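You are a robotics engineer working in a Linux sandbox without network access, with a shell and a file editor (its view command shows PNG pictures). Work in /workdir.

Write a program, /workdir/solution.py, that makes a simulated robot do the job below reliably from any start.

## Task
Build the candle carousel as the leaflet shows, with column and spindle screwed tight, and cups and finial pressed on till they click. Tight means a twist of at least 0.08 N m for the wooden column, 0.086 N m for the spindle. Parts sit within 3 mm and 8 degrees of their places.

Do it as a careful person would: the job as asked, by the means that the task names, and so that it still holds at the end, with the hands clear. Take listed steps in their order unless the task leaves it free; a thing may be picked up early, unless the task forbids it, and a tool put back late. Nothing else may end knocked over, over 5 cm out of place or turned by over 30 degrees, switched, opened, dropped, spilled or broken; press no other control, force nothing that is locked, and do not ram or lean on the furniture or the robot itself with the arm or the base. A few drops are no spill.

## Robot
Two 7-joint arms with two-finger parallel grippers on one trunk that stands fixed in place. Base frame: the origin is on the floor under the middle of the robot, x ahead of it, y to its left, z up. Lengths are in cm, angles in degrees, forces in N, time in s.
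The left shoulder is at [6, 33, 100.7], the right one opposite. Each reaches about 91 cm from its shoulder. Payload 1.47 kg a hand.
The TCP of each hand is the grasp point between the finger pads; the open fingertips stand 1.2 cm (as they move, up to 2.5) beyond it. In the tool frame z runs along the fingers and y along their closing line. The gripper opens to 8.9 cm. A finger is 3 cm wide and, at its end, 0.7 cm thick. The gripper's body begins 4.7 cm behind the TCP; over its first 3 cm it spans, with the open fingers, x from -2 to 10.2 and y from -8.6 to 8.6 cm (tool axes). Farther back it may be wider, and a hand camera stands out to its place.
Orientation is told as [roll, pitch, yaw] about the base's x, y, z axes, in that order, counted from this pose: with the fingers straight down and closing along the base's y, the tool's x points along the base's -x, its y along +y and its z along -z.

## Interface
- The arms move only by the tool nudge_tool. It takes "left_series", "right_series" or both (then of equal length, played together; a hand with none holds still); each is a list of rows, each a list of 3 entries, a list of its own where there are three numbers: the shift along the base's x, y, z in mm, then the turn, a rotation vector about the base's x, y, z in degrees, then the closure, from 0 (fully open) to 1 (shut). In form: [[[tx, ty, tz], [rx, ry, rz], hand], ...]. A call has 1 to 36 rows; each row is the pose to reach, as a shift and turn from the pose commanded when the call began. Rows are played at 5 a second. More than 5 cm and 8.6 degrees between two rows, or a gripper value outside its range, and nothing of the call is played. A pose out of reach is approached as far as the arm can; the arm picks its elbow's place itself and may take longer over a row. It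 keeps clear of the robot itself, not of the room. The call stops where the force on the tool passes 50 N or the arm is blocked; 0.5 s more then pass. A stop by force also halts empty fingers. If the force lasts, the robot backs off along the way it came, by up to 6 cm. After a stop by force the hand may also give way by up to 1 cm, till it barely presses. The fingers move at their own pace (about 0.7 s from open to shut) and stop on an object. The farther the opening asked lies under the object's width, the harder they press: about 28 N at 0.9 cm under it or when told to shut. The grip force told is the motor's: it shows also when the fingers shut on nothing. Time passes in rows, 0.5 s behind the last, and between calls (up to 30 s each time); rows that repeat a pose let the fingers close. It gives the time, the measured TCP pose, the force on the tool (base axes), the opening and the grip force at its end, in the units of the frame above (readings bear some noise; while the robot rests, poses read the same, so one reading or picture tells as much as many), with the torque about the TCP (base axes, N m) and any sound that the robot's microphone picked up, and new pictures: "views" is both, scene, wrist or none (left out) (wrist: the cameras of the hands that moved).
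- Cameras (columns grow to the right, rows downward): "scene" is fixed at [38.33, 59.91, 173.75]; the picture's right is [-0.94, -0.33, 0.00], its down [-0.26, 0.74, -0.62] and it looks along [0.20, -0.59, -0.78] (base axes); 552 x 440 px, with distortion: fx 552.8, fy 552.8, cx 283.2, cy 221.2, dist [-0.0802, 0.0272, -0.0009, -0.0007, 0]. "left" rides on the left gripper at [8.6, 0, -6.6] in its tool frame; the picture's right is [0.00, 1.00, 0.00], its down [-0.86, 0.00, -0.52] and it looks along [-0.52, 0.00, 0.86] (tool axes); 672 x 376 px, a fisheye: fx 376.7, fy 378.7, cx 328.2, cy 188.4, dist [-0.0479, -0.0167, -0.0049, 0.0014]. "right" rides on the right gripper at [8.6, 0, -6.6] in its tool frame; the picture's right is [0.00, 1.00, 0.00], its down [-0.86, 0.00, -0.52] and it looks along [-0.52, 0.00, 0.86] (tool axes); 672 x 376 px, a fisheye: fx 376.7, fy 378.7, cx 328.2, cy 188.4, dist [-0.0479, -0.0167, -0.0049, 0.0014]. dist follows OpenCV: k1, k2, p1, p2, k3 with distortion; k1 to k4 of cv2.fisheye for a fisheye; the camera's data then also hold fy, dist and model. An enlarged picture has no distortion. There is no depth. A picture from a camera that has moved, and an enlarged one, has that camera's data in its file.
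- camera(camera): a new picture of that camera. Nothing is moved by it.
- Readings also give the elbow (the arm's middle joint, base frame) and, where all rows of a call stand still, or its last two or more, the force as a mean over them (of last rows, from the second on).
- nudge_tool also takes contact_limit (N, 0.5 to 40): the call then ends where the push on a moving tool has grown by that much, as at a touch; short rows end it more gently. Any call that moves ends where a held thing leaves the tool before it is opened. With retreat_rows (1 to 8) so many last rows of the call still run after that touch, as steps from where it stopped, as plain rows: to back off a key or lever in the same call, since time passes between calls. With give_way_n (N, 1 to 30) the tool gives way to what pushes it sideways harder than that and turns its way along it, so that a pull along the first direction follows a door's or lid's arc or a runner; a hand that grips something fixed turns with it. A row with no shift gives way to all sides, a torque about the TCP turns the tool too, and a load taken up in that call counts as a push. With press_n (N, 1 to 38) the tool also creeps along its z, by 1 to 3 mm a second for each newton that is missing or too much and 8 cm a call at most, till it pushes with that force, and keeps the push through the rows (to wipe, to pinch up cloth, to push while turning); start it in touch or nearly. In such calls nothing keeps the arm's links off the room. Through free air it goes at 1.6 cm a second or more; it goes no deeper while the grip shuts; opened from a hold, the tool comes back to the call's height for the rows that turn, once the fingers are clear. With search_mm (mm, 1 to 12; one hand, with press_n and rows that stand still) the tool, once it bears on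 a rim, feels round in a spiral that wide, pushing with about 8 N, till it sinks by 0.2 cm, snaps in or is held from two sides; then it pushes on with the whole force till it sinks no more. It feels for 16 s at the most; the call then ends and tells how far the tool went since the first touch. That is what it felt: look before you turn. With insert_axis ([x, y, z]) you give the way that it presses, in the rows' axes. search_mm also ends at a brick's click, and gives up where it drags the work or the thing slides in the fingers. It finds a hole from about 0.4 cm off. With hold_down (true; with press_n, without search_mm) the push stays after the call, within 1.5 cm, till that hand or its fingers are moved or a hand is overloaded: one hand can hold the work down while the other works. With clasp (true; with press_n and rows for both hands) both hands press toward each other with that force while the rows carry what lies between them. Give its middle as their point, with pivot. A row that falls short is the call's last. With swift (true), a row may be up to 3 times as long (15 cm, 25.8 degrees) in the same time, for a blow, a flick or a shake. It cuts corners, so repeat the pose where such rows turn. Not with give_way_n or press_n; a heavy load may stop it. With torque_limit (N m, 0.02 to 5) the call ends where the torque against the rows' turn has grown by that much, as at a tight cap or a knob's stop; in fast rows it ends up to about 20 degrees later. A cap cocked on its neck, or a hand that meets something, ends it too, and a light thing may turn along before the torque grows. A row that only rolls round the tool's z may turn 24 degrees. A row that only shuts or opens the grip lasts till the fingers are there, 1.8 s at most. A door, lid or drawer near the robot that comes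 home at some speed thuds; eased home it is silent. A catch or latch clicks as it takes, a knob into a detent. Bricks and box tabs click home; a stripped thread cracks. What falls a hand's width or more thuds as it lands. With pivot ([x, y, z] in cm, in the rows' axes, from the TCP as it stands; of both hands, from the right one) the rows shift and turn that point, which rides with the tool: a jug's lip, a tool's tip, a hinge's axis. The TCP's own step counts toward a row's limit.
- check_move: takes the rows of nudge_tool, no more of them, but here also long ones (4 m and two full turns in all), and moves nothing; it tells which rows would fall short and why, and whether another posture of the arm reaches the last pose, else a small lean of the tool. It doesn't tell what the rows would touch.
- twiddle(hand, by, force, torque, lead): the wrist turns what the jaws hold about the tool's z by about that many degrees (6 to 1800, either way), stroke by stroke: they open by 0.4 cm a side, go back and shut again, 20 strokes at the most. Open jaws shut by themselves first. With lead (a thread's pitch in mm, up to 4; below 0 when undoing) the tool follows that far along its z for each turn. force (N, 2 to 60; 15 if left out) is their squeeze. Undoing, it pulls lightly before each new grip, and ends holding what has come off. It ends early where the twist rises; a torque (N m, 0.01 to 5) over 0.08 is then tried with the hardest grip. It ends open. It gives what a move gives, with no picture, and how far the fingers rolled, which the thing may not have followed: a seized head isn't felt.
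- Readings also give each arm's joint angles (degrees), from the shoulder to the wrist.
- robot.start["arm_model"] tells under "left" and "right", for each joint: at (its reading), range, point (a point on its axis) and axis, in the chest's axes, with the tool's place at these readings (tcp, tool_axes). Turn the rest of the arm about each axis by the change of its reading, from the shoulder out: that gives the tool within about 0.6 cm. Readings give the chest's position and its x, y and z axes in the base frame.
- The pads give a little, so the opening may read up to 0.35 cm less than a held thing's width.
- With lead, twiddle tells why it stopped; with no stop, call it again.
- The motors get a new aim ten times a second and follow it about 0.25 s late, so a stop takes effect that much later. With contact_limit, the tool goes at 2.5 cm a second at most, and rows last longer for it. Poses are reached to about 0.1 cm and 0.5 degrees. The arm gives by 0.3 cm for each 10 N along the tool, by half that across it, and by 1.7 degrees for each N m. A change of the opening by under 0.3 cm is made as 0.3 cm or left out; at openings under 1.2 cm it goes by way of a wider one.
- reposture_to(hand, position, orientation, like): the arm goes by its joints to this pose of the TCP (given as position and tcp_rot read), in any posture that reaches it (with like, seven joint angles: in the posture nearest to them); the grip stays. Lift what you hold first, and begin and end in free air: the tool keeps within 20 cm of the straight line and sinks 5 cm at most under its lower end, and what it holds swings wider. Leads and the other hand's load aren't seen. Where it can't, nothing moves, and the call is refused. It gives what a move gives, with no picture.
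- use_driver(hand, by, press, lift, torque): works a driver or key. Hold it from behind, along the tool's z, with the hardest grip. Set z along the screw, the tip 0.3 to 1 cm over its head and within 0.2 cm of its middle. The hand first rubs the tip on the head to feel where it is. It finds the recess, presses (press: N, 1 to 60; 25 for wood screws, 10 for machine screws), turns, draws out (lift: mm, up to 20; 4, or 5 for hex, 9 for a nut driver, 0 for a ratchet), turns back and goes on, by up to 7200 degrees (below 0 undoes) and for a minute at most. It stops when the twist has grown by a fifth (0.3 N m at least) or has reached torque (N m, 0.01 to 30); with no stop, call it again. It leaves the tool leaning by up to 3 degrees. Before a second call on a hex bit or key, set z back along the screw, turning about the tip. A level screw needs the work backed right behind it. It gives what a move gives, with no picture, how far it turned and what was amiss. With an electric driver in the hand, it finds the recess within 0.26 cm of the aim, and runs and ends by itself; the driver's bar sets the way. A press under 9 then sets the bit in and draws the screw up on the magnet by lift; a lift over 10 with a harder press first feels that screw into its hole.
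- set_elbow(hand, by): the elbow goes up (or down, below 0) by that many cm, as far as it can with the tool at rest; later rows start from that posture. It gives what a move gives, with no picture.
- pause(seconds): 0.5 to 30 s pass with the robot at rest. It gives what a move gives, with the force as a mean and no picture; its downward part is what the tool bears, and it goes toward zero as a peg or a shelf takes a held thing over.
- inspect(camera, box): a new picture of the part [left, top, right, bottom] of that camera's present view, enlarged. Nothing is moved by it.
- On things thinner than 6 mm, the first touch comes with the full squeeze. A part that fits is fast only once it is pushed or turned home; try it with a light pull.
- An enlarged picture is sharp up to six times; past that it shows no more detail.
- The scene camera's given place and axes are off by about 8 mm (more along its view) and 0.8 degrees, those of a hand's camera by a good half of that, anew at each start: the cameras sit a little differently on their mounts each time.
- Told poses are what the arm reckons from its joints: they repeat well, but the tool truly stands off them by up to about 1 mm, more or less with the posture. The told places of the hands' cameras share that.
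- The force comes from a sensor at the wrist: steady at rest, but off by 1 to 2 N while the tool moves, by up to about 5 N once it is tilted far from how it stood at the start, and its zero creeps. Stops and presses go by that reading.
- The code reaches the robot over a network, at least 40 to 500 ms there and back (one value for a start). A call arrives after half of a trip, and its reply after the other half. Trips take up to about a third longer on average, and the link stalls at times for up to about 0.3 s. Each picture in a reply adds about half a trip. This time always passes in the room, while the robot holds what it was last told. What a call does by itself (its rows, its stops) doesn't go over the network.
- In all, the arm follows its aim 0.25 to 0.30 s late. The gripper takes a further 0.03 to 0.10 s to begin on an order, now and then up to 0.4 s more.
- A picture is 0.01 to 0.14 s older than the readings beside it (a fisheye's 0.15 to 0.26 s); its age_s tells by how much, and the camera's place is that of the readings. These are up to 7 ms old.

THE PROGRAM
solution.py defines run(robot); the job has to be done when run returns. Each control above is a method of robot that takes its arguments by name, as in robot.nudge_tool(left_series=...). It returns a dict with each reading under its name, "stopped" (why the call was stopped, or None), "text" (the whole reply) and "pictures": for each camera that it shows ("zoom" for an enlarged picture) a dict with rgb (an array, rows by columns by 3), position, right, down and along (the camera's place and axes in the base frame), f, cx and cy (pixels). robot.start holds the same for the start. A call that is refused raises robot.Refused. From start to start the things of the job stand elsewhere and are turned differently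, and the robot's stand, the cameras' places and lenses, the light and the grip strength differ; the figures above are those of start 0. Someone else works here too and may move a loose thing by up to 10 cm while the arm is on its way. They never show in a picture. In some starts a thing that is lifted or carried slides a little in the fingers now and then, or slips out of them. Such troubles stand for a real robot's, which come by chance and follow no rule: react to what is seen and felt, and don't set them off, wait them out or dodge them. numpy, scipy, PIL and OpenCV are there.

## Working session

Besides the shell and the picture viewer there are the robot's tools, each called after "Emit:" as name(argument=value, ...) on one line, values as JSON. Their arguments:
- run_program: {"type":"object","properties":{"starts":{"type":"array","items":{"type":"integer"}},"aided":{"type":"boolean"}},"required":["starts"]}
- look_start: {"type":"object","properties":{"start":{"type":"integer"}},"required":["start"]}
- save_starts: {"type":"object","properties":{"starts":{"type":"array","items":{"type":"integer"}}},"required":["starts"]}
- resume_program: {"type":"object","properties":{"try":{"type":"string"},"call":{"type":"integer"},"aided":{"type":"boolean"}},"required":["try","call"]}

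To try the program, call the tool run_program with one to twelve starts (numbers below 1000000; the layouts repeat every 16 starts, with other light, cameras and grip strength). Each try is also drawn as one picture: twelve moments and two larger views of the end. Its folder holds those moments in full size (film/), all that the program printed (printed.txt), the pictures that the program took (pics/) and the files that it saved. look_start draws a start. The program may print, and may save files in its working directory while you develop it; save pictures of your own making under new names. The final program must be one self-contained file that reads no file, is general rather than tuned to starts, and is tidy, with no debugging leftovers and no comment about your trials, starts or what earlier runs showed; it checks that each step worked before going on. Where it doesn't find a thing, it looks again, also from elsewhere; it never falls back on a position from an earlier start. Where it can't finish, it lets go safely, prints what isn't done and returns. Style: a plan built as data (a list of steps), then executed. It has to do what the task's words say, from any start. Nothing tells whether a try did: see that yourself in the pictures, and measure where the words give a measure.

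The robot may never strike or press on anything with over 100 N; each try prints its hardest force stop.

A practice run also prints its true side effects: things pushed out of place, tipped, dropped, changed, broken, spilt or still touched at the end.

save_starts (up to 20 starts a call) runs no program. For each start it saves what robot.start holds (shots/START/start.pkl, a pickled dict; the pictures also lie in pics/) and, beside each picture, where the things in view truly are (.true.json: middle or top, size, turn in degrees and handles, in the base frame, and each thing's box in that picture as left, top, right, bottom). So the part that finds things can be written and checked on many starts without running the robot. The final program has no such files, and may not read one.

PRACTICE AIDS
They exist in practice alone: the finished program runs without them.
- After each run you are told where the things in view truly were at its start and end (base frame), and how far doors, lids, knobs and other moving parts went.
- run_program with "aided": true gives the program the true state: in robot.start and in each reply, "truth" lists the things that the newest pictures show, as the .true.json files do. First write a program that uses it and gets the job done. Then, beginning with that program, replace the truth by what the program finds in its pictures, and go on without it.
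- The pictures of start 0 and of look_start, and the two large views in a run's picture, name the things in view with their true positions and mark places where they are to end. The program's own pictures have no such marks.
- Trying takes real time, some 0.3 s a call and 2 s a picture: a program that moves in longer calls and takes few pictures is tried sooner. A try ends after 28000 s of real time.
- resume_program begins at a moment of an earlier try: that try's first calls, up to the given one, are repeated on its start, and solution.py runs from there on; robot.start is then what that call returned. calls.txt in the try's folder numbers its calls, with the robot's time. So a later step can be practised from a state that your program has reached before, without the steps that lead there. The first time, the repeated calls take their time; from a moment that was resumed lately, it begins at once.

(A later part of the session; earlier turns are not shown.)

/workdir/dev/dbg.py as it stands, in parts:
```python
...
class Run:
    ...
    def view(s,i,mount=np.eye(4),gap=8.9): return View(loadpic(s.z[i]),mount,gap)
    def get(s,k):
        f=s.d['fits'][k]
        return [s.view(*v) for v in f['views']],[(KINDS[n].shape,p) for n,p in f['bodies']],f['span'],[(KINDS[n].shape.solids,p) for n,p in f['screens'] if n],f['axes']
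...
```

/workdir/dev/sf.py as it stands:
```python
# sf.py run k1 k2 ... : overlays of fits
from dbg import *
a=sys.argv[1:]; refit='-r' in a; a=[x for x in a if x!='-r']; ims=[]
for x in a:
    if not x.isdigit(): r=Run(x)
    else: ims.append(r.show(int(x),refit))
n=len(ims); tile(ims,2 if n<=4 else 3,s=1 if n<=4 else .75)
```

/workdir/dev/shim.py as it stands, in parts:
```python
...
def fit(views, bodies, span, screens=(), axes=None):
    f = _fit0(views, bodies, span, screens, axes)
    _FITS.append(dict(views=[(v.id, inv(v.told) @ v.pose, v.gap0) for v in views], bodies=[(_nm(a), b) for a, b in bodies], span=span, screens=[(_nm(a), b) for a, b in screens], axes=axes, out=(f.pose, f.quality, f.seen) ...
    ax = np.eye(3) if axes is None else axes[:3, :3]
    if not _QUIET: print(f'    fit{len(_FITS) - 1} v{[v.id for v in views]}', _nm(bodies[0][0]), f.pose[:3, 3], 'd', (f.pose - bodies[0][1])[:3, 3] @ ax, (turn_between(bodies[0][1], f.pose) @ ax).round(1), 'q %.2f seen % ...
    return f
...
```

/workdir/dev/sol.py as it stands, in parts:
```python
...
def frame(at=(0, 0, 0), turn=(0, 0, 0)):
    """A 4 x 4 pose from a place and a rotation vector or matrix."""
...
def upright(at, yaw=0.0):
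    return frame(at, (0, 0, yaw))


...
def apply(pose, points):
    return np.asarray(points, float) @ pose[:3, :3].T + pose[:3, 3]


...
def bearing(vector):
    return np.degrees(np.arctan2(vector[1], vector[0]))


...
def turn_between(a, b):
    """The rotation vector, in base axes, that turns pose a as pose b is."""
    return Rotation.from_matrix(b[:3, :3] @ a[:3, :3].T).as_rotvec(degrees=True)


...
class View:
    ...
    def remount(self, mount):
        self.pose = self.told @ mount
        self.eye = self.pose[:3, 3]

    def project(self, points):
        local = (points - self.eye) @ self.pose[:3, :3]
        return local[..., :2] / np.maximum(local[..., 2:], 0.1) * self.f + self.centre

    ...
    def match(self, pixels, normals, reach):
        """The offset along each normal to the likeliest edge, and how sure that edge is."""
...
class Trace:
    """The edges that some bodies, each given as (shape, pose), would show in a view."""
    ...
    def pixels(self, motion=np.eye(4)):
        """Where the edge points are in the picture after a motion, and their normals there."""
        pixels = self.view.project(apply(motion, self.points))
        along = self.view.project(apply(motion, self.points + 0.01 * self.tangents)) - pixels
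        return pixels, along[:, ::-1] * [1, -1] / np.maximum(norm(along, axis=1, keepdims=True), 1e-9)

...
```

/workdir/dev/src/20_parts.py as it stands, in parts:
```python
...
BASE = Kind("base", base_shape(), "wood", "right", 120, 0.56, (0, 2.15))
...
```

```bash
cd /workdir; ./lg 010_start0 "step 6" 200 | sed '/step 8/,/step 10/d' | sed '/step 12/,$d'; for s in 0 9 13; do ./lg 010_start$s | grep -E "mount|Stopped|seated|pressed|== end"; done
```

```text
== step 6 base within reach call 32 real 73 cpu 6
 #33 nudge left_se=20 t 86.6 [58.78,44.21,103.65] [0.0,-0.1,-168.0] F [0.2,0.5,0.2] T [-0.08,0.03,0.0] g 8.87 0.1 q [-16,12,5,90,-1,78,1]
 plan base 4.79 (30,0)
 #34 nudge right_s=35 t 94.7 [70.44,-8.51,82.8] [-0.3,0.1,-148.3] F [-0.2,-0.1,0.3] T [0.01,-0.01,-0.01] g 3.09 0.1 q [19,54,4,59,-3,67,-10]
 look v14 cam-aim [0.02 -0. -0.01] [0.33 0.15 0.1] cam-read [0.02 0.1 -0.06] [0.02 0.08 0.01] grain 1.5
 fit61 v[14] base [70.44 -8.27 74.06] d [-0. 0.14 -0.03] [-0. 0. -0.1] q 0.87 seen 0.80
 #36 nudge right_s=1 t 96.5 [70.4,-8.4,82.79] [0.1,-0.1,-148.3] F [-0.2,-0.1,0.1] T [0.0,-0.02,-0.01] g 1.87 0.0 q [19,54,4,59,-3,67,-9]
 #37 nudge right_s=9 contact=6 t 98.9 [70.46,-8.37,78.8] [0.2,-0.1,-148.3] F [0.1,0.0,0.0] T [-0.01,0.03,0.0] g 1.87 0.0 q [19,57,4,60,-4,63,-9]
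 #38 nudge right_s=2 t 100.2 [70.44,-8.35,78.81] [0.1,-0.1,-148.3] F [-0.8,0.4,0.2] T [0.02,0.08,-0.01] g 0.54 27.1 q [19,57,4,60,-4,63,-9]
 #39 nudge right_s=14 t 103.7 [60.16,-4.01,78.81] [0.1,-0.1,-148.3] F [0.0,-0.2,-3.5] T [0.02,0.01,-0.01] g 0.54 27.6 q [24,40,5,91,-4,50,-1]
 #40 nudge right_s=2 t 105.0 [60.19,-4.04,78.81] [0.2,-0.1,-148.3] F [-0.3,-0.2,0.3] T [0.01,-0.03,-0.01] g 1.87 0.0 q [24,40,5,91,-4,50,-1]
 #41 nudge right_s=7 t 107.1 [60.21,-4.02,82.8] [0.1,-0.1,-148.3] F [-0.2,0.0,-0.2] T [0.0,-0.02,0.0] g 1.87 0.0 q [24,36,5,89,-4,54,-1]
== step 7 tree 1 call 41 real 96 cpu 6
 #42 nudge right_s=33 t 114.4 [58.82,-44.38,103.77] [0.3,0.2,168.0] F [-0.1,-0.3,0.2] T [0.05,-0.01,-0.01] g 1.87 0.1 q [-1,12,-13,90,2,77,-2]
 plan tree 4.8 (345,0)
 #43 nudge left_se=30 t 121.5 [54.22,17.13,81.72] [0.1,0.0,165.1] F [0.1,0.8,0.0] T [-0.11,0.01,0.01] g 5.47 0.0 q [-1,20,20,119,-10,42,10]
 look v15 cam-aim [0.01 0.01 -0.01] [-0.15 0.02 0.08] cam-read [0.06 -0.02 0.04] [-0.05 -0. -0.02] grain 1.0
 fit62 v[15] tree [54.27 17.02 74.01] d [0. -0.08 0.01] [0. -0. 0.] q 0.54 seen 1.00
 #45 nudge left_se=1 t 123.3 [54.28,17.03,81.71] [0.1,0.0,165.1] F [0.1,0.4,0.2] T [-0.07,0.01,0.0] g 4.28 0.0 q [-1,20,20,119,-10,42,10]
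 #46 nudge left_se=9 contact=6 t 125.8 [54.17,17.01,77.7] [0.1,0.0,165.1] F [0.4,0.6,0.2] T [-0.08,0.05,0.0] g 4.28 0.1 q [0,25,18,120,-12,37,12]
 #47 nudge left_se=2 t 127.3 [54.26,17.01,77.73] [0.1,0.0,165.1] F [0.1,0.3,0.3] T [-0.03,0.01,0.0] g 2.96 27.6 q [0,25,18,120,-12,37,12]
 #48 nudge left_se=5 t 128.9 [54.25,17.0,80.24] [0.1,0.0,165.1] F [-0.1,0.4,0.0] T [-0.06,-0.03,0.0] g 2.96 28.0 q [0,22,19,119,-11,40,11]
 #49 nudge left_se=20 t 133.7 [62.72,0.91,81.65] [0.1,0.0,151.6] F [0.2,0.6,0.4] T [-0.09,0.05,0.0] g 2.96 27.5 q [16,47,20,76,-17,60,10]
 look v16 cam-aim [-0.04 -0.03 0.] [0.03 0.06 -0.1] cam-read [0.05 -0.02 0.05] [-0.02 0.04 -0.] grain 1.3
 fit63 v[16] tree [62.84 0.91 78.13] d [0.05 -0.05 -0.19] [-0.1 0.1 0.] q 0.93 seen 0.91
 fit64 v[16] base [60.13 -4.07 74.18] d [-0.03 -0.05 0.04] [-0. 0. -0.1] q 0.86 seen 0.20
 #51 nudge left_se=1 t 134.9 [62.73,0.93,81.53] [0.1,0.0,151.6] F [0.1,0.3,0.1] T [-0.05,0.01,-0.01] g 2.96 28.1 q [16,47,20,77,-17,60,10]
 #52 nudge left_se=12 contact=4 t 138.2 [62.73,0.9,78.91] [0.1,0.0,151.6] F [0.3,0.3,0.6] T [-0.07,0.0,0.0] g 2.96 28.4 q [16,49,19,77,-17,57,10] stopped in row 12 (left hand): the force on the tool c
 seated [0. 0.05 -0.04]
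 #53 nudge left_se=2 t 139.5 [62.73,0.9,78.91] [0.1,0.0,151.6] F [0.1,0.5,0.2] T [-0.06,0.01,0.01] g 4.25 0.1 q [16,49,19,77,-17,57,10]
 #54 nudge left_se=7 t 141.5 [62.74,0.86,82.9] [0.1,0.0,151.6] F [0.3,0.4,0.1] T [-0.05,0.04,-0.01] g 4.25 0.2 q [16,46,20,76,-16,61,10]
 look v17 cam-aim [0.02 -0.04 0.04] [-0.02 0.04 0.] cam-read [0.01 0. 0.05] [-0.02 0.04 0.] grain 1.0
 fit65 v[17] tree [62.85 0.86 75.4] d [0.06 0. 0.03] [-0.2 -0.1 0.] q 0.96 seen 0.94
 #82 nudge left_se=36 t 199.4 [59.12,40.12,102.05] [0.4,0.4,-172.8] F [-0.1,0.1,0.4] T [0.0,-0.02,0.0] g 4.25 0.0 q [-10,11,3,95,0,74,0]
 #83 nudge left_se=4 t 200.8 [58.78,44.31,103.64] [0.4,-0.1,-168.2] F [0.0,0.5,0.4] T [-0.06,0.0,0.01] g 4.25 0.0 q [-13,12,0,90,0,78,0]
 plan base 4.8 (30,0)
 #84 nudge right_s=36 t 208.9 [60.22,-4.14,82.88] [0.3,0.0,-148.7] F [-0.6,-0.5,0.1] T [0.08,-0.09,0.01] g 3.09 0.0 q [23,36,6,90,-5,54,0]
 #85 nudge right_s=1 t 209.8 [60.22,-4.14,82.89] [0.3,0.0,-148.7] F [-0.6,-0.4,0.0] T [0.05,-0.08,0.01] g 3.09 0.1 q [23,36,6,90,-5,54,0]
 look v24 cam-aim [-0.04 -0.05 0.03] [-0.09 -0.11 -0.26] cam-read [0.01 0.09 -0.06] [0.02 0.08 -0.] grain 1.6
 fit74 v[24] base [60.23 -3.96 74.09] d [-0.04 0.05 -0.04] [-0. 0. -0.1] q 0.76 seen 0.67
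 #87 nudge right_s=1 t 211.1 [60.3,-4.01,82.76] [0.3,-0.1,-148.2] F [-0.4,-0.3,0.1] T [0.05,-0.04,0.01] g 1.87 0.0 q [23,37,6,89,-5,54,-1]
 #88 nudge right_s=9 contact=6 t 213.6 [60.24,-4.03,78.81] [0.3,-0.1,-148.2] F [-0.1,-0.3,0.3] T [0.04,-0.01,0.01] g 1.87 0.1 q [23,40,6,90,-5,50,0]
 #89 nudge right_s=2 t 215.1 [60.25,-4.02,78.83] [0.3,0.0,-148.2] F [-0.3,0.1,0.3] T [0.02,0.0,0.0] g 0.54 27.0 q [23,40,6,90,-5,50,0]
 #90 nudge right_s=4 t 216.6 [60.19,-2.93,78.8] [0.2,-0.1,-148.2] F [-0.4,-0.5,-2.4] T [0.0,0.04,0.0] g 0.54 27.0 q [24,41,6,89,-6,50,1]
 #91 nudge right_s=2 t 217.8 [60.19,-2.93,78.79] [0.3,-0.1,-148.2] F [-0.1,-0.3,-0.1] T [0.05,-0.01,0.0] g 1.87 0.1 q [24,41,6,89,-6,50,1]
 #92 nudge right_s=7 t 219.9 [60.2,-2.96,82.82] [0.2,-0.1,-148.2] F [-0.3,0.0,0.2] T [0.0,-0.02,0.0] g 1.87 0.0 q [24,37,6,88,-5,55,0]
== step 11 cup 1 call 92 real 205 cpu 9
 #93 nudge right_s=33 t 227.2 [58.84,-44.35,103.78] [-0.2,0.1,168.4] F [-0.5,-0.1,0.5] T [0.02,-0.08,0.01] g 1.87 0.1 q [-2,12,-11,90,3,78,-2]
 plan cup 4.15 (150,10)
 #94 nudge left_se=32 t 234.6 [69.34,12.97,83.34] [0.2,10.2,-123.7] F [-0.2,0.1,0.7] T [-0.02,-0.02,-0.01] g 4.56 0.1 q [20,44,1,76,-13,58,83]
 look v25 cam-aim [-0.03 0.03 0.02] [0.03 -0.26 -0.11] cam-read [0.05 -0.01 0.05] [-0.03 0.01 0.01] grain 1.0
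 fit75 v[25] cup [69.45 12.9 75.2] d [0.01 -0.07 0.] [-0.6 -0.8 -0.] q 0.57 seen 1.00
 #96 nudge left_se=1 t 236.3 [69.34,12.95,83.33] [0.8,9.7,-123.6] F [0.3,0.2,0.7] T [-0.03,0.04,0.0] g 3.23 0.1 q [19,44,1,77,-12,57,83]
 #97 nudge left_se=9 contact=6 t 238.8 [69.37,12.99,79.29] [0.8,9.8,-123.6] F [0.2,0.3,0.5] T [-0.03,0.04,0.0] g 3.23 0.1 q [20,47,1,78,-13,52,84]
 #98 nudge left_se=2 t 240.1 [69.36,12.99,79.3] [0.8,9.8,-123.6] F [0.1,0.3,0.6] T [-0.04,0.05,0.01] g 1.97 27.7 q [20,47,1,78,-13,52,84]
 #99 nudge left_se=5 t 241.7 [69.33,12.93,81.81] [0.8,9.7,-123.6] F [0.3,0.0,-0.1] T [0.0,0.06,0.01] g 1.97 28.1 q [20,45,1,77,-12,55,83]
 #100 nudge left_se=18 t 246.1 [67.14,-2.66,82.03] [0.3,10.1,151.8] F [0.2,0.4,0.0] T [-0.05,0.05,-0.01] g 1.97 27.4 q [17,51,21,71,-21,51,12]
 look v26 cam-aim [0.02 -0.01 -0.04] [-0.04 0.11 -0.01] cam-read [0.03 -0.04 0.04] [0.05 0.04 0.04] grain 1.2
 fit76 v[26] cup [67.25 -2.73 78.06] d [0.07 -0.04 -0.15] [0. 0.9 0.] q 0.84 seen 0.58
 fit77 v[26] base [60.11 -2.89 74.11] d [-0.08 0.06 -0.03] [-0. -0. -0.4] q 0.80 seen 0.10
 #102 nudge left_se=1 t 247.3 [67.04,-2.68,81.92] [0.2,9.2,151.3] F [0.1,0.2,0.2] T [-0.02,0.03,0.0] g 1.97 27.6 q [17,52,21,70,-21,52,12]
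 #103 nudge left_se=13 contact=4 t 250.2 [67.05,-2.7,79.91] [0.2,9.2,151.3] F [0.2,-0.1,0.8] T [0.02,0.06,0.01] g 1.97 28.1 q [17,54,20,70,-21,50,12] stopped in row 11 (left hand): the force on the to
 seated [-0.02 0.02 0.79]
 #104 nudge left_se=12 press_n=22 insert_=[0,0,-1] t 253.3 [67.15,-2.72,79.42] [0.1,9.5,151.4] F [-8.1,6.0,21.1] T [0.12,0.36,0.01] g 1.97 28.1 q [17,54,20,70,-21,50,12]
 pressed [0.1 -0. 0.3]
 #105 nudge left_se=2 t 255.0 [67.15,-2.71,79.42] [0.1,9.5,151.4] F [0.4,0.5,0.4] T [-0.06,0.08,0.0] g 3.26 0.0 q [17,54,20,70,-21,49,12]
 #106 nudge left_se=7 t 257.1 [67.02,-2.63,81.76] [-0.2,9.2,151.3] F [0.6,0.3,0.3] T [-0.03,0.1,0.0] g 3.26 0.0 q [17,52,20,70,-20,52,12]
 look v27 cam-aim [-0.05 0.07 -1.61] [0.4 0.1 0.] cam-read [0.08 -0.02 0.05] [-0. -0.02 0.05] grain 1.2
 fit78 v[27] cup [66.97 -2.61 75.52] d [-0.13 0.1 0.41] [-0.2 -0.2 0.] q 0.47 seen 1.00
 mount [0.41 -0.09 0.03] [0.23 -0.78 0.86] [70.41 -8.28 74.01] 1.565137797314831 0.5167010019632073
 mount [-0.06 0.22 0.37] [0.93 -0.1 0.85] [70.44 -8.41 74.09] 1.6119685238260124 0.6054080666174617
 seated [0. 0.05 -0.04]
 seated [-0.08 0.04 0.]
 seated [-0.05 0. 0.48]
 seated [-0.02 0.02 0.79]
 pressed [0.1 -0. 0.3]
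 seated [-0.08 0.03 0.88]
 pressed [0.03 -0.03 0.4]
 seated [-0.08 0.07 0.85]
 pressed [-0.02 -0.01 -0.03]
 seated [0. -0. 0.82]
Stopped: todo. Not done: column,disc,spindle,candle 1,candle 2,candle 3,hub,vane 1,vane 2,vane 3,vane 4,vane 5,vane 6,finial
== end real 354 cpu 13 pics 36 
 mount [-0.14 -0.2 1.19] [0.37 0.04 0.53] [72.45 -9.4 73.9] -5.353417144804235 0.6921149323226684
 mount [0.99 0.36 0.51] [0.39 0.28 0.33] [72.43 -9.1 74.21] -5.357921086443042 0.5754055576338657
Stopped: the base is not where it was. Not done: base within reach,tree 1,tree 2,tree 3,base to the work site,cup 1,cup 2,cup 3,column,disc,spindle,candle 1,candle 2,candle 3,hub,vane 1,vane 2,vane 3,vane 4,vane 5,vane 6
== end real 80 cpu 6 pics 15 
 mount [-0.23 0.31 -0.61] [0.35 0.03 -0.11] [71.05 -9.54 73.98] -0.24842469881771428 0.4639544028769565
 mount [-0.22 -0.2 0.79] [0.29 -0.73 -0.02] [70.91 -9.49 74.1] 0.20977509251152915 0.5210269567615261
 seated [0.05 0.05 0.52]
 seated [0.02 0.05 -0.04]
 seated [0.05 0.01 0.54]
 seated [0.04 0.02 0.78]
 pressed [0.1 -0. -0.11]
 seated [-0.01 0.01 0.85]
 pressed [0.1 -0. 0.29]
 seated [0.01 0.03 0.83]
 pressed [0.07 0.01 -0.12]
 seated [-0.01 0.03 0.64]
Stopped: todo. Not done: column,disc,spindle,candle 1,candle 2,candle 3,hub,vane 1,vane 2,vane 3,vane 4,vane 5,vane 6,finial
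== end real 389 cpu 13 pics 38 
```

```bash
cd /workdir; ./lg 010_start9 "step 6" 200;  ./lg 010_start13 "step 7" 330 | grep -E -A3 "stopped in" | cut -c1-330 | head -24; cd dev; k=$(../lg 010_start9 "step 6" | grep -o 'fit[0-9]*' | head -1 | tr -d fit); python3 sf.py 010_start9 $k 010_start0 62 75 76
```

```text
== step 6 base within reach call 32 real 70 cpu 6
 #33 nudge left_se=20 t 83.9 [58.81,44.19,103.68] [0.1,0.3,-167.9] F [-0.1,0.0,0.1] T [0.01,-0.01,0.0] g 8.88 0.0 q [-17,12,6,91,-1,77,1]
 plan base 4.6 (30,5)
 #34 nudge right_s=35 t 91.9 [72.38,-9.05,83.0] [0.4,5.0,-155.6] F [-0.2,0.1,0.6] T [-0.03,-0.03,0.0] g 3.08 0.0 q [18,53,4,62,-3,60,-3]
 look v14 cam-aim [-0.03 0.02 -0.01] [-0.28 -0.12 -0.2] cam-read [0.01 -0.04 -0.04] [0.08 0.05 0.08] grain 1.2
 fit64 v[14] base [72.49 -9.51 74.2] d [0.05 -0.42 -0.01] [-0. -0. -0.6] q 0.32 seen 0.81
Stopped: the base is not where it was. Not done: base within reach,tree 1,tree 2,tree 3,base to the work site,cup 1,cup 2,cup 3,column,disc,spindle,candle 1,candle 2,candle 3,hub,vane 1,vane 2,vane 3,
== end real 80 cpu 6 pics 15 
 #57 nudge left_se=12 contact=4 t 171.9 [69.82,0.87,79.61] [-0.1,5.2,149.9] F [0.4,0.7,-0.4] T [-0.04,0.03,0.0] g 3.0 24.4 q [15,60,21,58,-21,60,6] stopped in row 11 (left hand): the force on the tool changed by as much as was asked; the commanded pose now lies on the row's line,as far along as the tool got
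 seated [0.05 0.05 0.52]
 #58 nudge left_se=2 t 173.5 [69.83,0.84,79.63] [-0.2,5.2,149.9] F [0.2,0.2,0.0] T [-0.04,0.03,0.0] g 4.27 0.0 q [15,60,21,58,-21,60,6]
 #59 nudge left_se=7 t 175.9 [69.85,0.84,83.67] [-0.2,5.2,149.9] F [0.3,0.3,-0.4] T [-0.05,0.03,-0.01] g 4.27 0.1 q [16,57,22,56,-20,64,5]
--
 #70 nudge left_se=12 contact=4 t 198.1 [61.44,-3.87,78.89] [0.1,0.0,150.4] F [-0.1,-0.2,0.4] T [0.02,-0.01,0.01] g 3.0 23.9 q [20,52,21,71,-19,60,14] stopped in row 12 (left hand): the force on the tool changed by as much as was asked; the commanded pose now lies on the row's line,as far along as the tool got
 seated [0.02 0.05 -0.04]
 #71 nudge left_se=2 t 199.8 [61.44,-3.87,78.89] [0.1,0.0,150.4] F [-0.1,0.1,0.0] T [-0.02,-0.02,0.01] g 4.25 0.1 q [20,52,21,71,-19,60,14]
 #72 nudge left_se=7 t 202.1 [61.45,-3.89,82.89] [0.1,0.0,150.4] F [0.1,0.1,-0.4] T [-0.02,0.02,0.0] g 4.25 0.1 q [20,49,22,70,-18,64,13]
--
 #83 nudge left_se=12 contact=4 t 226.8 [69.83,-8.87,79.78] [0.0,14.8,150.4] F [0.2,0.7,0.0] T [-0.04,0.03,-0.02] g 2.95 24.2 q [26,64,16,52,-20,51,12] stopped in row 11 (left hand): the force on the tool changed by as much as was asked; the commanded pose now lies on the row's line,as far along as the tool got
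 seated [0.05 0.01 0.54]
 #84 nudge left_se=2 t 228.5 [69.84,-8.89,79.8] [0.1,14.8,150.4] F [-0.1,0.3,-0.1] T [-0.04,-0.02,-0.01] g 4.25 0.2 q [26,64,17,52,-20,51,12]
 #85 nudge left_se=7 t 231.0 [69.84,-8.86,83.83] [0.1,14.8,150.4] F [0.0,-0.1,-0.4] T [0.01,-0.02,0.0] g 4.25 0.1 q [26,61,17,51,-19,55,11]
--
 #108 nudge left_se=13 contact=4 t 298.4 [66.96,-3.45,79.93] [0.1,9.9,150.0] F [0.0,-0.3,0.3] T [0.03,0.0,0.01] g 1.97 24.2 q [16,54,24,70,-25,50,13] stopped in row 11 (left hand): the force on the tool changed by as much as was asked; the commanded pose now lies on the row's line,as far along as the tool got
 seated [0.04 0.02 0.78]
 #109 nudge left_se=12 press_n=22 insert_=[0,0,-1] t 301.8 [66.99,-3.46,79.04] [0.1,10.4,150.0] F [-10.9,7.6,20.8] T [0.11,0.13,-0.01] g 1.97 23.4 q [16,55,24,70,-25,49,14] heard: snap
 pressed [0.1 -0. -0.11]
--
 #122 nudge left_se=13 contact=4 t 330.8 [56.61,2.63,79.8] [0.2,-0.3,150.4] F [-0.5,0.3,-0.3] T [0.01,0.0,0.0] g 2.04 23.9 q [9,38,27,97,-21,50,14] stopped in row 10 (left hand): the force on the tool changed by as much as was asked; the commanded pose now lies on the row's line,as far along as the tool got
 seated [-0.01 0.01 0.85]
 #123 nudge left_se=12 press_n=22 insert_=[0,0,-1] t 334.2 [56.7,2.61,79.24] [0.0,-0.2,150.3] F [-9.6,5.9,21.1] T [0.18,0.25,0.0] g 2.04 24.4 q [9,39,26,97,-21,50,14]
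 pressed [0.1 -0. 0.29]
```

View /workdir/pics/m.png

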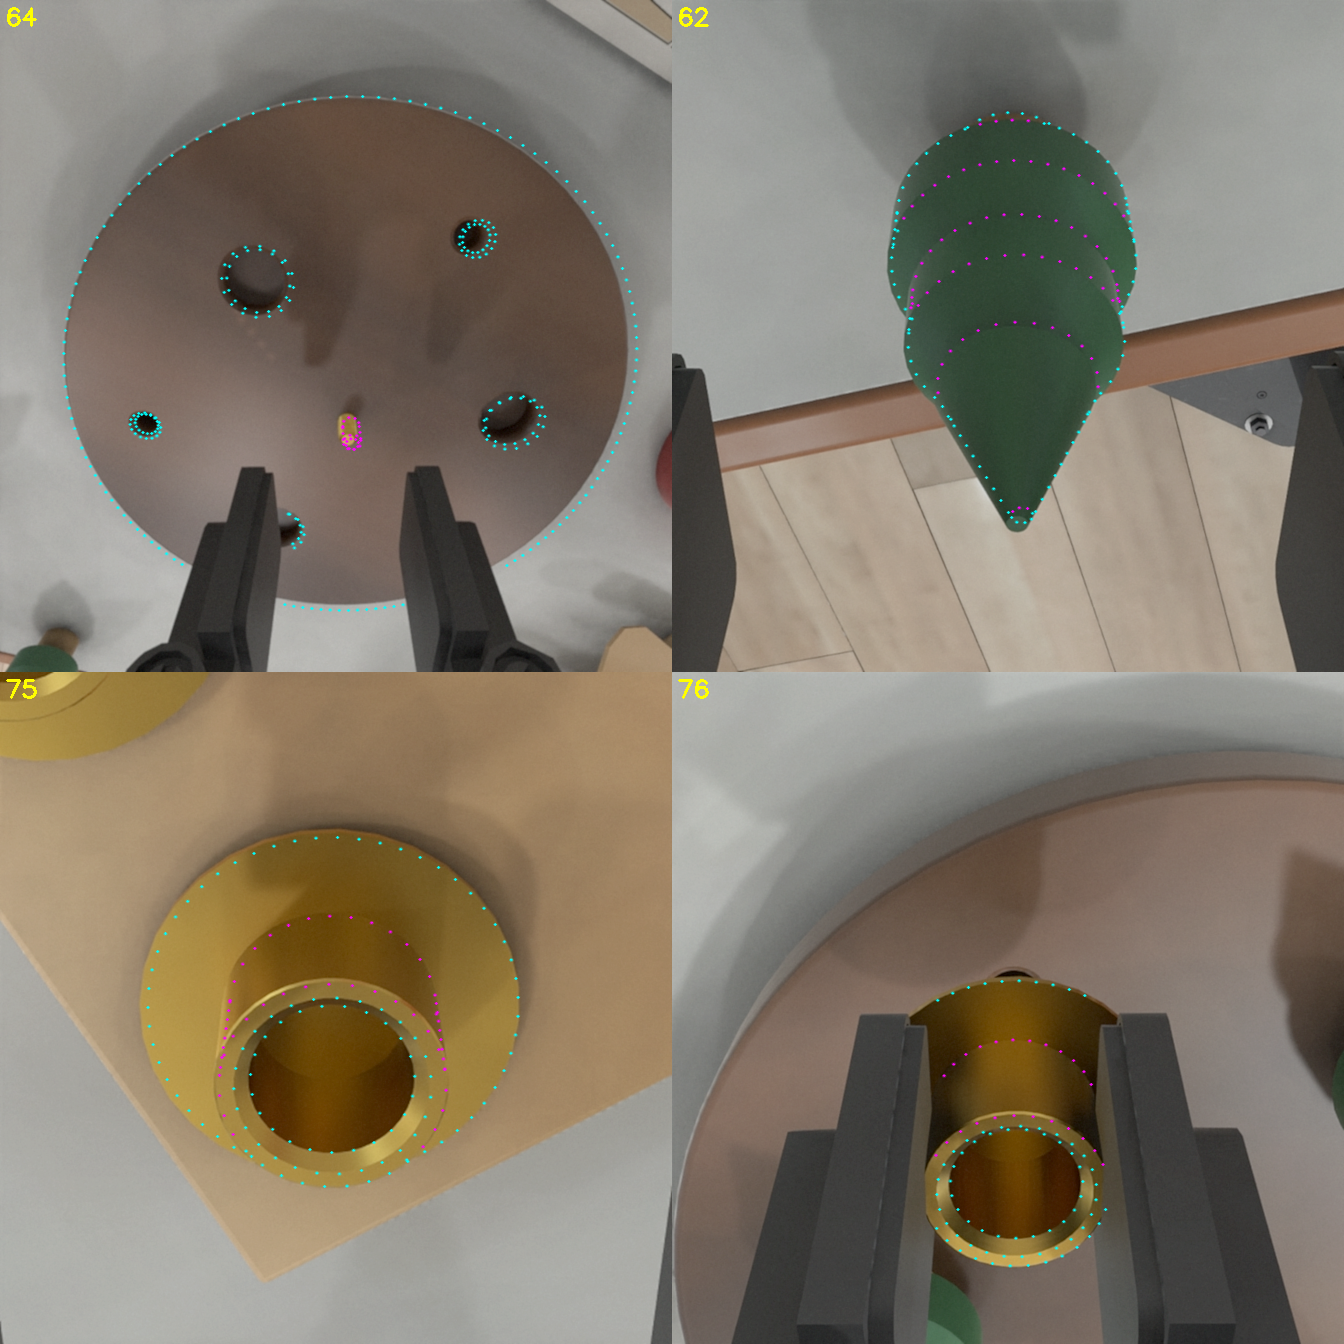

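```bash
cd /workdir/dev; cat > cal1.py <<'EOF'
from dbg import *
def marks_of(v,pose):
    seen=fit([v],[(BASE.shape,pose)],(2.5,2.5,2,0,0,3)).pose
    seen=fit([v],[(BASE.shape,seen)],(.2,.2,.2,1,1,1)).pose
    t=Trace(v,[(BASE.shape,seen)]); px,n=t.pixels(); o,s=v.match(px,n,4); g=s>.5
    return apply(inv(seen),t.points[g]),(px+o[:,None]*n)[g],n[g]
for name in sys.argv[1:]:
    r=Run(name); st=r.d['states'][6]
    pose=st['things'][0][2]['offset']
    ids=[f['views'][0][0] for f in r.d['fits'] if tuple(f['span'])==(2.5,2.5,2,0,0,3)]
    for side,ii in (('right',ids[:4]),('left',ids[4:8])):
        m0=st['arms'][side][0]
        views=[r.view(i,m0) for i in ii]; M=[marks_of(v,pose) for v in views]; f0=[v.f for v in views]
        def res(x):
            out=[]
            for v,f,(p,px,n) in zip(views,f0,M):
                v.remount(frame(x[:3],x[3:6])); v.f=f*(1+x[10]/100)
                out.append(((v.project(apply(upright(x[6:9],x[9]),p))-px)*n).sum(1))
            return out
        for free in (0,1):
            x=np.r_[m0[:3,3],turn_between(np.eye(4),m0),pose[:3,3],bearing(pose[:3,0]),0]
            x=least_squares(lambda x:np.r_[np.concatenate(res(x)),x[10]*(0 if free else 1e3)],x,loss='soft_l1',f_scale=.5).x
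            print(name,side,x.round(2),[round(np.median(abs(a)),2) for a in res(x)])
        # radial residuals by feature
        for v,(p,px,n),e in zip(views,M,res(x)):
            P=upright(x[6:9],x[9]); row=[]
            rr=norm(p[:,:2],axis=1)
            for nm,sel in (('top',(rr>9)&(p[:,2]>1)),('bot',(rr>9)&(p[:,2]<1))):
                if sel.sum()<5: continue
                q=p[sel].copy(); q[:,:2]*=1+.01/9.48
                rate=((v.project(apply(P,q))-v.project(apply(P,p[sel])))*n[sel]).sum(1)/.01
                row.append((nm,int(sel.sum()),np.percentile(-e[sel]/rate,[10,50,90]).round(3)))
            if '-v' in os.environ.get('V',''): print('     ',row)
EOF
V=-v python3 cal1.py 010_start9; python3 cal1.py 010_start0 010_start13; cat ../runs/010_start9/pics/*zoom.json | head -c 700
```

```text
010_start9 right [-0.14 -0.21  1.2   0.37  0.04  0.59 72.45 -9.4  73.88 -5.42 -0.  ] [np.float64(0.75), np.float64(0.41), np.float64(0.37), np.float64(0.36)]
010_start9 right [-0.15 -0.22  1.32  0.32  0.06  0.56 72.45 -9.4  73.93 -5.39 -0.76] [np.float64(0.46), np.float64(0.39), np.float64(0.4), np.float64(0.39)]
      [('top', 149, array([-0.024, -0.006,  0.006]))]
      [('top', 149, array([-0.009,  0.001,  0.016]))]
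      [('top', 149, array([-0.008,  0.001,  0.018]))]
      [('top', 149, array([-0.014, -0.005,  0.01 ]))]
010_start9 left [ 0.99  0.33  0.55  0.37  0.29  0.15 72.43 -9.1  74.17 -5.17 -0.  ] [np.float64(0.59), np.float64(0.51), np.float64(0.48), np.float64(0.47)]
010_start9 left [ 0.98  0.31  0.66  0.32  0.34 -0.03 72.43 -9.1  74.21 -4.99 -0.63] [np.float64(0.24), np.float64(0.47), np.float64(0.45), np.float64(0.53)]
      [('top', 149, array([-0.008, -0.002,  0.005]))]
      [('top', 149, array([-0.017, -0.005,  0.02 ]))]
      [('top', 149, array([-0.006,  0.009,  0.027]))]
      [('top', 149, array([-0.025, -0.014,  0.   ]))]
010_start0 right [ 0.41 -0.09  0.03  0.24 -0.78  0.87 70.41 -8.28 74.01  1.55 -0.  ] [np.float64(0.55), np.float64(0.3), np.float64(0.29), np.float64(0.33)]
010_start0 right [ 0.41 -0.09  0.07  0.22 -0.78  0.87 70.41 -8.28 74.02  1.56 -0.2 ] [np.float64(0.5), np.float64(0.32), np.float64(0.29), np.float64(0.35)]
010_start0 left [-0.06  0.21  0.39  0.92 -0.1   0.87 70.44 -8.41 74.07  1.6  -0.  ] [np.float64(0.63), np.float64(0.43), np.float64(0.33), np.float64(0.32)]
010_start0 left [-0.06  0.19  0.5   0.87 -0.09  0.82 70.43 -8.41 74.11  1.65 -0.62] [np.float64(0.37), np.float64(0.43), np.float64(0.38), np.float64(0.31)]
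010_start13 right [-0.22  0.31 -0.6   0.35  0.02 -0.13 71.05 -9.54 73.97 -0.24 -0.  ] [np.float64(0.54), np.float64(0.31), np.float64(0.3), np.float64(0.29)]
010_start13 right [-0.22  0.3  -0.54  0.33  0.02 -0.13 71.05 -9.54 73.99 -0.24 -0.3 ] [np.float64(0.43), np.float64(0.34), np.float64(0.31), np.float64(0.31)]
010_start13 left [-0.22 -0.21  0.8   0.28 -0.73  0.   70.91 -9.49 74.08  0.18 -0.  ] [np.float64(0.56), np.float64(0.25), np.float64(0.24), np.float64(0.49)]
010_start13 left [-0.22 -0.22  0.87  0.25 -0.74  0.02 70.91 -9.49 74.1   0.15 -0.39] [np.float64(0.37), np.float64(0.25), np.float64(0.29), np.float64(0.49)]
{"position": [72.38, -15.11, 109.76], "right": [0.2621, -0.965, 0.0], "down": [-0.946, -0.2569, 0.1977], "along": [-0.1908, -0.0519, -0.9803], "f": 520.3, "cx": 336.2, "cy": 390.7, "age_s": 0.213}{"position": [72.08, -4.71, 109.85], "right": [0.3892, -0.9211, 0.0007], "down": [-0.9048, -0.3821, 0.1876], "along": [-0.1726, -0.0736, -0.9823], "f": 522.3, "cx": 337.2, "cy": 387.9, "age_s": 0.222}{"position": [69.82, -10.47, 109.93], "right": [0.3348, -0.9423, -0.0014], "down": [-0.9421, -0.3347, 0.022], "along": [-0.0211, -0.006, -0.9998], "f": 946.6, "cx": 336.5, "cy": 435.0, "age_s": 0.213}{"position": [72.28, -5.44, 98.67], "right": [1.0, -0.0048, -0.0018], "down": [-0.0042, -0.9621, 0.2726]
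```

```bash
cd /workdir; ./lg 010_start13 "step 11" 260 | grep -E -A6 "press_n" | sed 's/ q \[[^]]*\]//' ; ./lg 010_start0 "step 12" 260 | grep -E -A6 "press_n" | sed 's/ q \[[^]]*\]//'; ./lg 010_start0 "step 14" 200;  cd dev;  python3 sf.py 010_start0 78 86 87 88 89 
```

```text
 #109 nudge left_se=12 press_n=22 insert_=[0,0,-1] t 301.8 [66.99,-3.46,79.04] [0.1,10.4,150.0] F [-10.9,7.6,20.8] T [0.11,0.13,-0.01] g 1.97 23.4 heard: snap
 pressed [0.1 -0. -0.11]
 #110 nudge left_se=2 t 304.1 [66.98,-3.46,79.04] [0.1,10.4,150.0] F [-0.3,0.2,-0.4] T [-0.03,-0.05,0.0] g 3.31 0.1
 #111 nudge left_se=7 t 306.6 [66.91,-3.49,81.3] [0.2,9.8,150.1] F [-0.3,0.3,-0.4] T [-0.05,-0.07,0.0] g 3.31 0.0
 look v29 cam-aim [-0.12 -0.1 -1.71] [0.19 0.56 0.1] cam-read [-0.04 -0.07 0.03] [-0.02 -0.01 0.02] grain 1.3
 fit89 v[29] cup [67.07 -3.63 75.19] d [0.05 -0.07 0.04] [-0.5 0. -0.] q 0.75 seen 1.00
== step 12 cup 2 call 112 real 278 cpu 10
--
 #123 nudge left_se=12 press_n=22 insert_=[0,0,-1] t 334.2 [56.7,2.61,79.24] [0.0,-0.2,150.3] F [-9.6,5.9,21.1] T [0.18,0.25,0.0] g 2.04 24.4
 pressed [0.1 -0. 0.29]
 #124 nudge left_se=2 t 336.2 [56.7,2.62,79.24] [0.2,-0.2,150.3] F [-0.4,0.1,-0.2] T [-0.01,-0.06,0.01] g 3.24 0.1
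 #125 nudge left_se=7 t 338.6 [56.68,2.6,81.91] [0.2,-0.2,150.3] F [-0.2,-0.2,-0.2] T [0.02,-0.04,0.0] g 3.24 0.1
 look v32 cam-aim [-0.07 -0.06 -1.29] [-0.16 0.03 0.11] cam-read [-0.05 -0.05 0.04] [0.01 -0.07 0.11] grain 1.3
 fit93 v[32] cup [56.57 2.55 75.57] d [-0.06 -0.02 0.44] [-0.5 0.4 -0.] q 0.74 seen 1.00
== step 13 cup 3 call 126 real 325 cpu 11
--
 #137 nudge left_se=12 press_n=22 insert_=[0,0,-1] t 368.6 [56.5,-9.44,78.94] [0.0,5.5,135.0] F [-10.2,9.7,21.1] T [0.17,0.21,-0.01] g 1.97 24.0 heard: snap
 pressed [0.07 0.01 -0.12]
 #138 nudge left_se=2 t 370.5 [56.54,-9.43,78.87] [0.1,5.4,135.0] F [0.2,0.2,-0.2] T [-0.02,0.03,0.0] g 3.31 0.0
 #139 nudge left_se=7 t 372.9 [56.51,-9.34,81.54] [0.1,5.4,135.0] F [0.2,0.1,-0.2] T [-0.01,0.03,-0.01] g 3.31 0.0
 look v35 cam-aim [-0.02 0.07 -1.38] [-0.05 0.12 0.05] cam-read [-0.03 -0.03 0.02] [-0.05 -0.02 0.06] grain 1.3
 fit97 v[35] cup [56.56 -9.57 75.15] d [0.04 -0.01 -0.01] [-0.4 -0.3 0.] q 0.73 seen 1.00
== step 14 column call 140 real 363 cpu 13
 #118 nudge left_se=12 press_n=22 insert_=[0,0,-1] t 281.2 [56.43,2.89,79.41] [0.0,0.0,151.9] F [-9.4,7.8,22.3] T [0.23,0.27,0.0] g 2.04 27.5
 pressed [0.03 -0.03 0.4]
 #119 nudge left_se=2 t 282.9 [56.42,2.89,79.4] [0.0,0.0,151.9] F [-0.3,0.3,0.5] T [-0.04,-0.04,0.01] g 3.33 0.1
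 #120 nudge left_se=7 t 284.9 [56.32,2.93,82.15] [0.3,0.4,151.9] F [0.5,0.1,0.5] T [0.0,0.08,0.01] g 3.33 0.0
 look v30 cam-aim [-0.05 0.01 -1.22] [-0.48 -0.16 0.04] cam-read [0.06 -0.03 0.04] [-0.03 0.05 0.05] grain 1.2
 fit82 v[30] cup [56.4 3.04 75.25] d [-0.07 0.11 0.13] [-0.6 -0.1 0.] q 0.43 seen 1.00
== step 13 cup 3 call 121 real 282 cpu 11
--
 #132 nudge left_se=12 press_n=22 insert_=[0,0,-1] t 312.6 [56.9,-9.2,79.07] [0.1,5.5,136.4] F [-10.0,10.5,28.2] T [0.2,0.39,-0.01] g 1.97 27.8 heard: snap
 pressed [-0.02 -0.01 -0.03]
 #133 nudge left_se=2 t 314.7 [56.88,-9.19,79.03] [0.1,5.7,136.4] F [0.5,0.2,0.8] T [-0.01,0.08,0.0] g 3.26 0.0
 #134 nudge left_se=7 t 316.7 [56.87,-9.12,81.85] [-0.1,5.2,136.3] F [0.3,-0.1,0.4] T [0.03,0.04,0.01] g 3.33 0.2
 look v33 cam-aim [-0.01 0.05 -1.17] [0.31 0.07 -0.05] cam-read [0.02 -0.03 0.05] [-0.04 -0.01 0.03] grain 1.1
 fit86 v[33] cup [56.97 -9.22 75.23] d [0.02 -0.03 0.09] [0.4 0.3 -0.] q 0.74 seen 1.00
== step 14 column call 135 real 332 cpu 12
== step 14 column call 135 real 332 cpu 12
 plan column 4.79 (75,0)
 #136 nudge left_se=34 t 324.9 [70.31,27.88,86.69] [0.3,0.0,161.2] F [0.4,-0.1,0.6] T [0.02,0.06,0.01] g 4.9 0.0 q [-6,41,15,76,-11,64,-8]
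 look v34 cam-aim [-0.04 -0.06 -0.02] [-0.3 0.09 -0.13] cam-read [0.04 -0.01 0.03] [-0.02 -0. 0.05] grain 1.0
 fit87 v[34] column [70.3 28. 74.6] d [-0.09 0.07 -0.] [-0.2 0.1 0.] q 0.61 seen 0.79
 #138 nudge left_se=1 t 326.7 [70.36,28.11,86.66] [0.3,0.0,161.3] F [0.6,0.2,0.7] T [-0.03,0.1,0.02] g 3.67 0.1 q [-6,41,15,76,-11,64,-9]
 #139 nudge left_se=9 contact=6 t 329.3 [70.31,28.07,82.67] [0.3,0.0,161.3] F [0.0,-0.3,0.7] T [0.05,0.0,0.01] g 3.67 0.0 q [-6,44,14,79,-11,59,-8]
 #140 nudge left_se=2 t 330.5 [70.31,28.07,82.68] [0.3,0.0,161.8] F [0.3,0.0,0.7] T [0.02,0.0,0.01] g 2.35 28.0 q [-6,44,14,79,-11,59,-8]
 #141 nudge left_se=5 t 332.2 [70.23,28.09,85.16] [0.3,0.0,161.8] F [0.5,0.2,0.3] T [-0.01,0.08,-0.01] g 2.35 28.1 q [-6,42,15,78,-11,62,-8]
 #142 nudge left_se=29 t 338.7 [60.27,-2.94,87.25] [0.1,0.2,151.6] F [0.1,0.3,0.3] T [-0.04,0.02,0.0] g 2.35 28.0 q [19,43,21,74,-16,66,13]
 look v35 cam-aim [0.02 0.05 0.04] [0.05 -0.14 0.06] cam-read [0.05 -0.02 0.05] [0.01 -0.03 -0.04] grain 1.4
 fit88 v[35] column [60.16 -2.86 79.42] d [-0.21 -0.02 -0.27] [0. -0.6 -0.] q 0.51 seen 0.78
 fit89 v[35] base [60.22 -3.07 74.16] d [-0.08 -0.03 0.04] [-0. 0. 0.1] q 0.73 seen 0.46
 #144 nudge left_se=1 t 340.1 [60.33,-3.12,86.98] [0.4,0.7,151.6] F [0.1,0.0,-0.2] T [0.0,0.02,0.0] g 2.35 28.5 q [19,43,21,75,-15,65,13]
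 #145 nudge left_se=14 contact=4 t 343.1 [60.35,-3.1,84.86] [0.4,0.6,151.6] F [1.0,0.2,0.6] T [-0.05,0.1,0.01] g 2.35 27.8 q [19,44,21,76,-16,62,14] stopped in row 12 (left hand): the force on the too
 seated [0. -0. 0.82]
Stopped: todo. Not done: column,disc,spindle,candle 1,candle 2,candle 3,hub,vane 1,vane 2,vane 3,vane 4,vane 5,vane 6,finial
== end real 354 cpu 13 pics 36 
```

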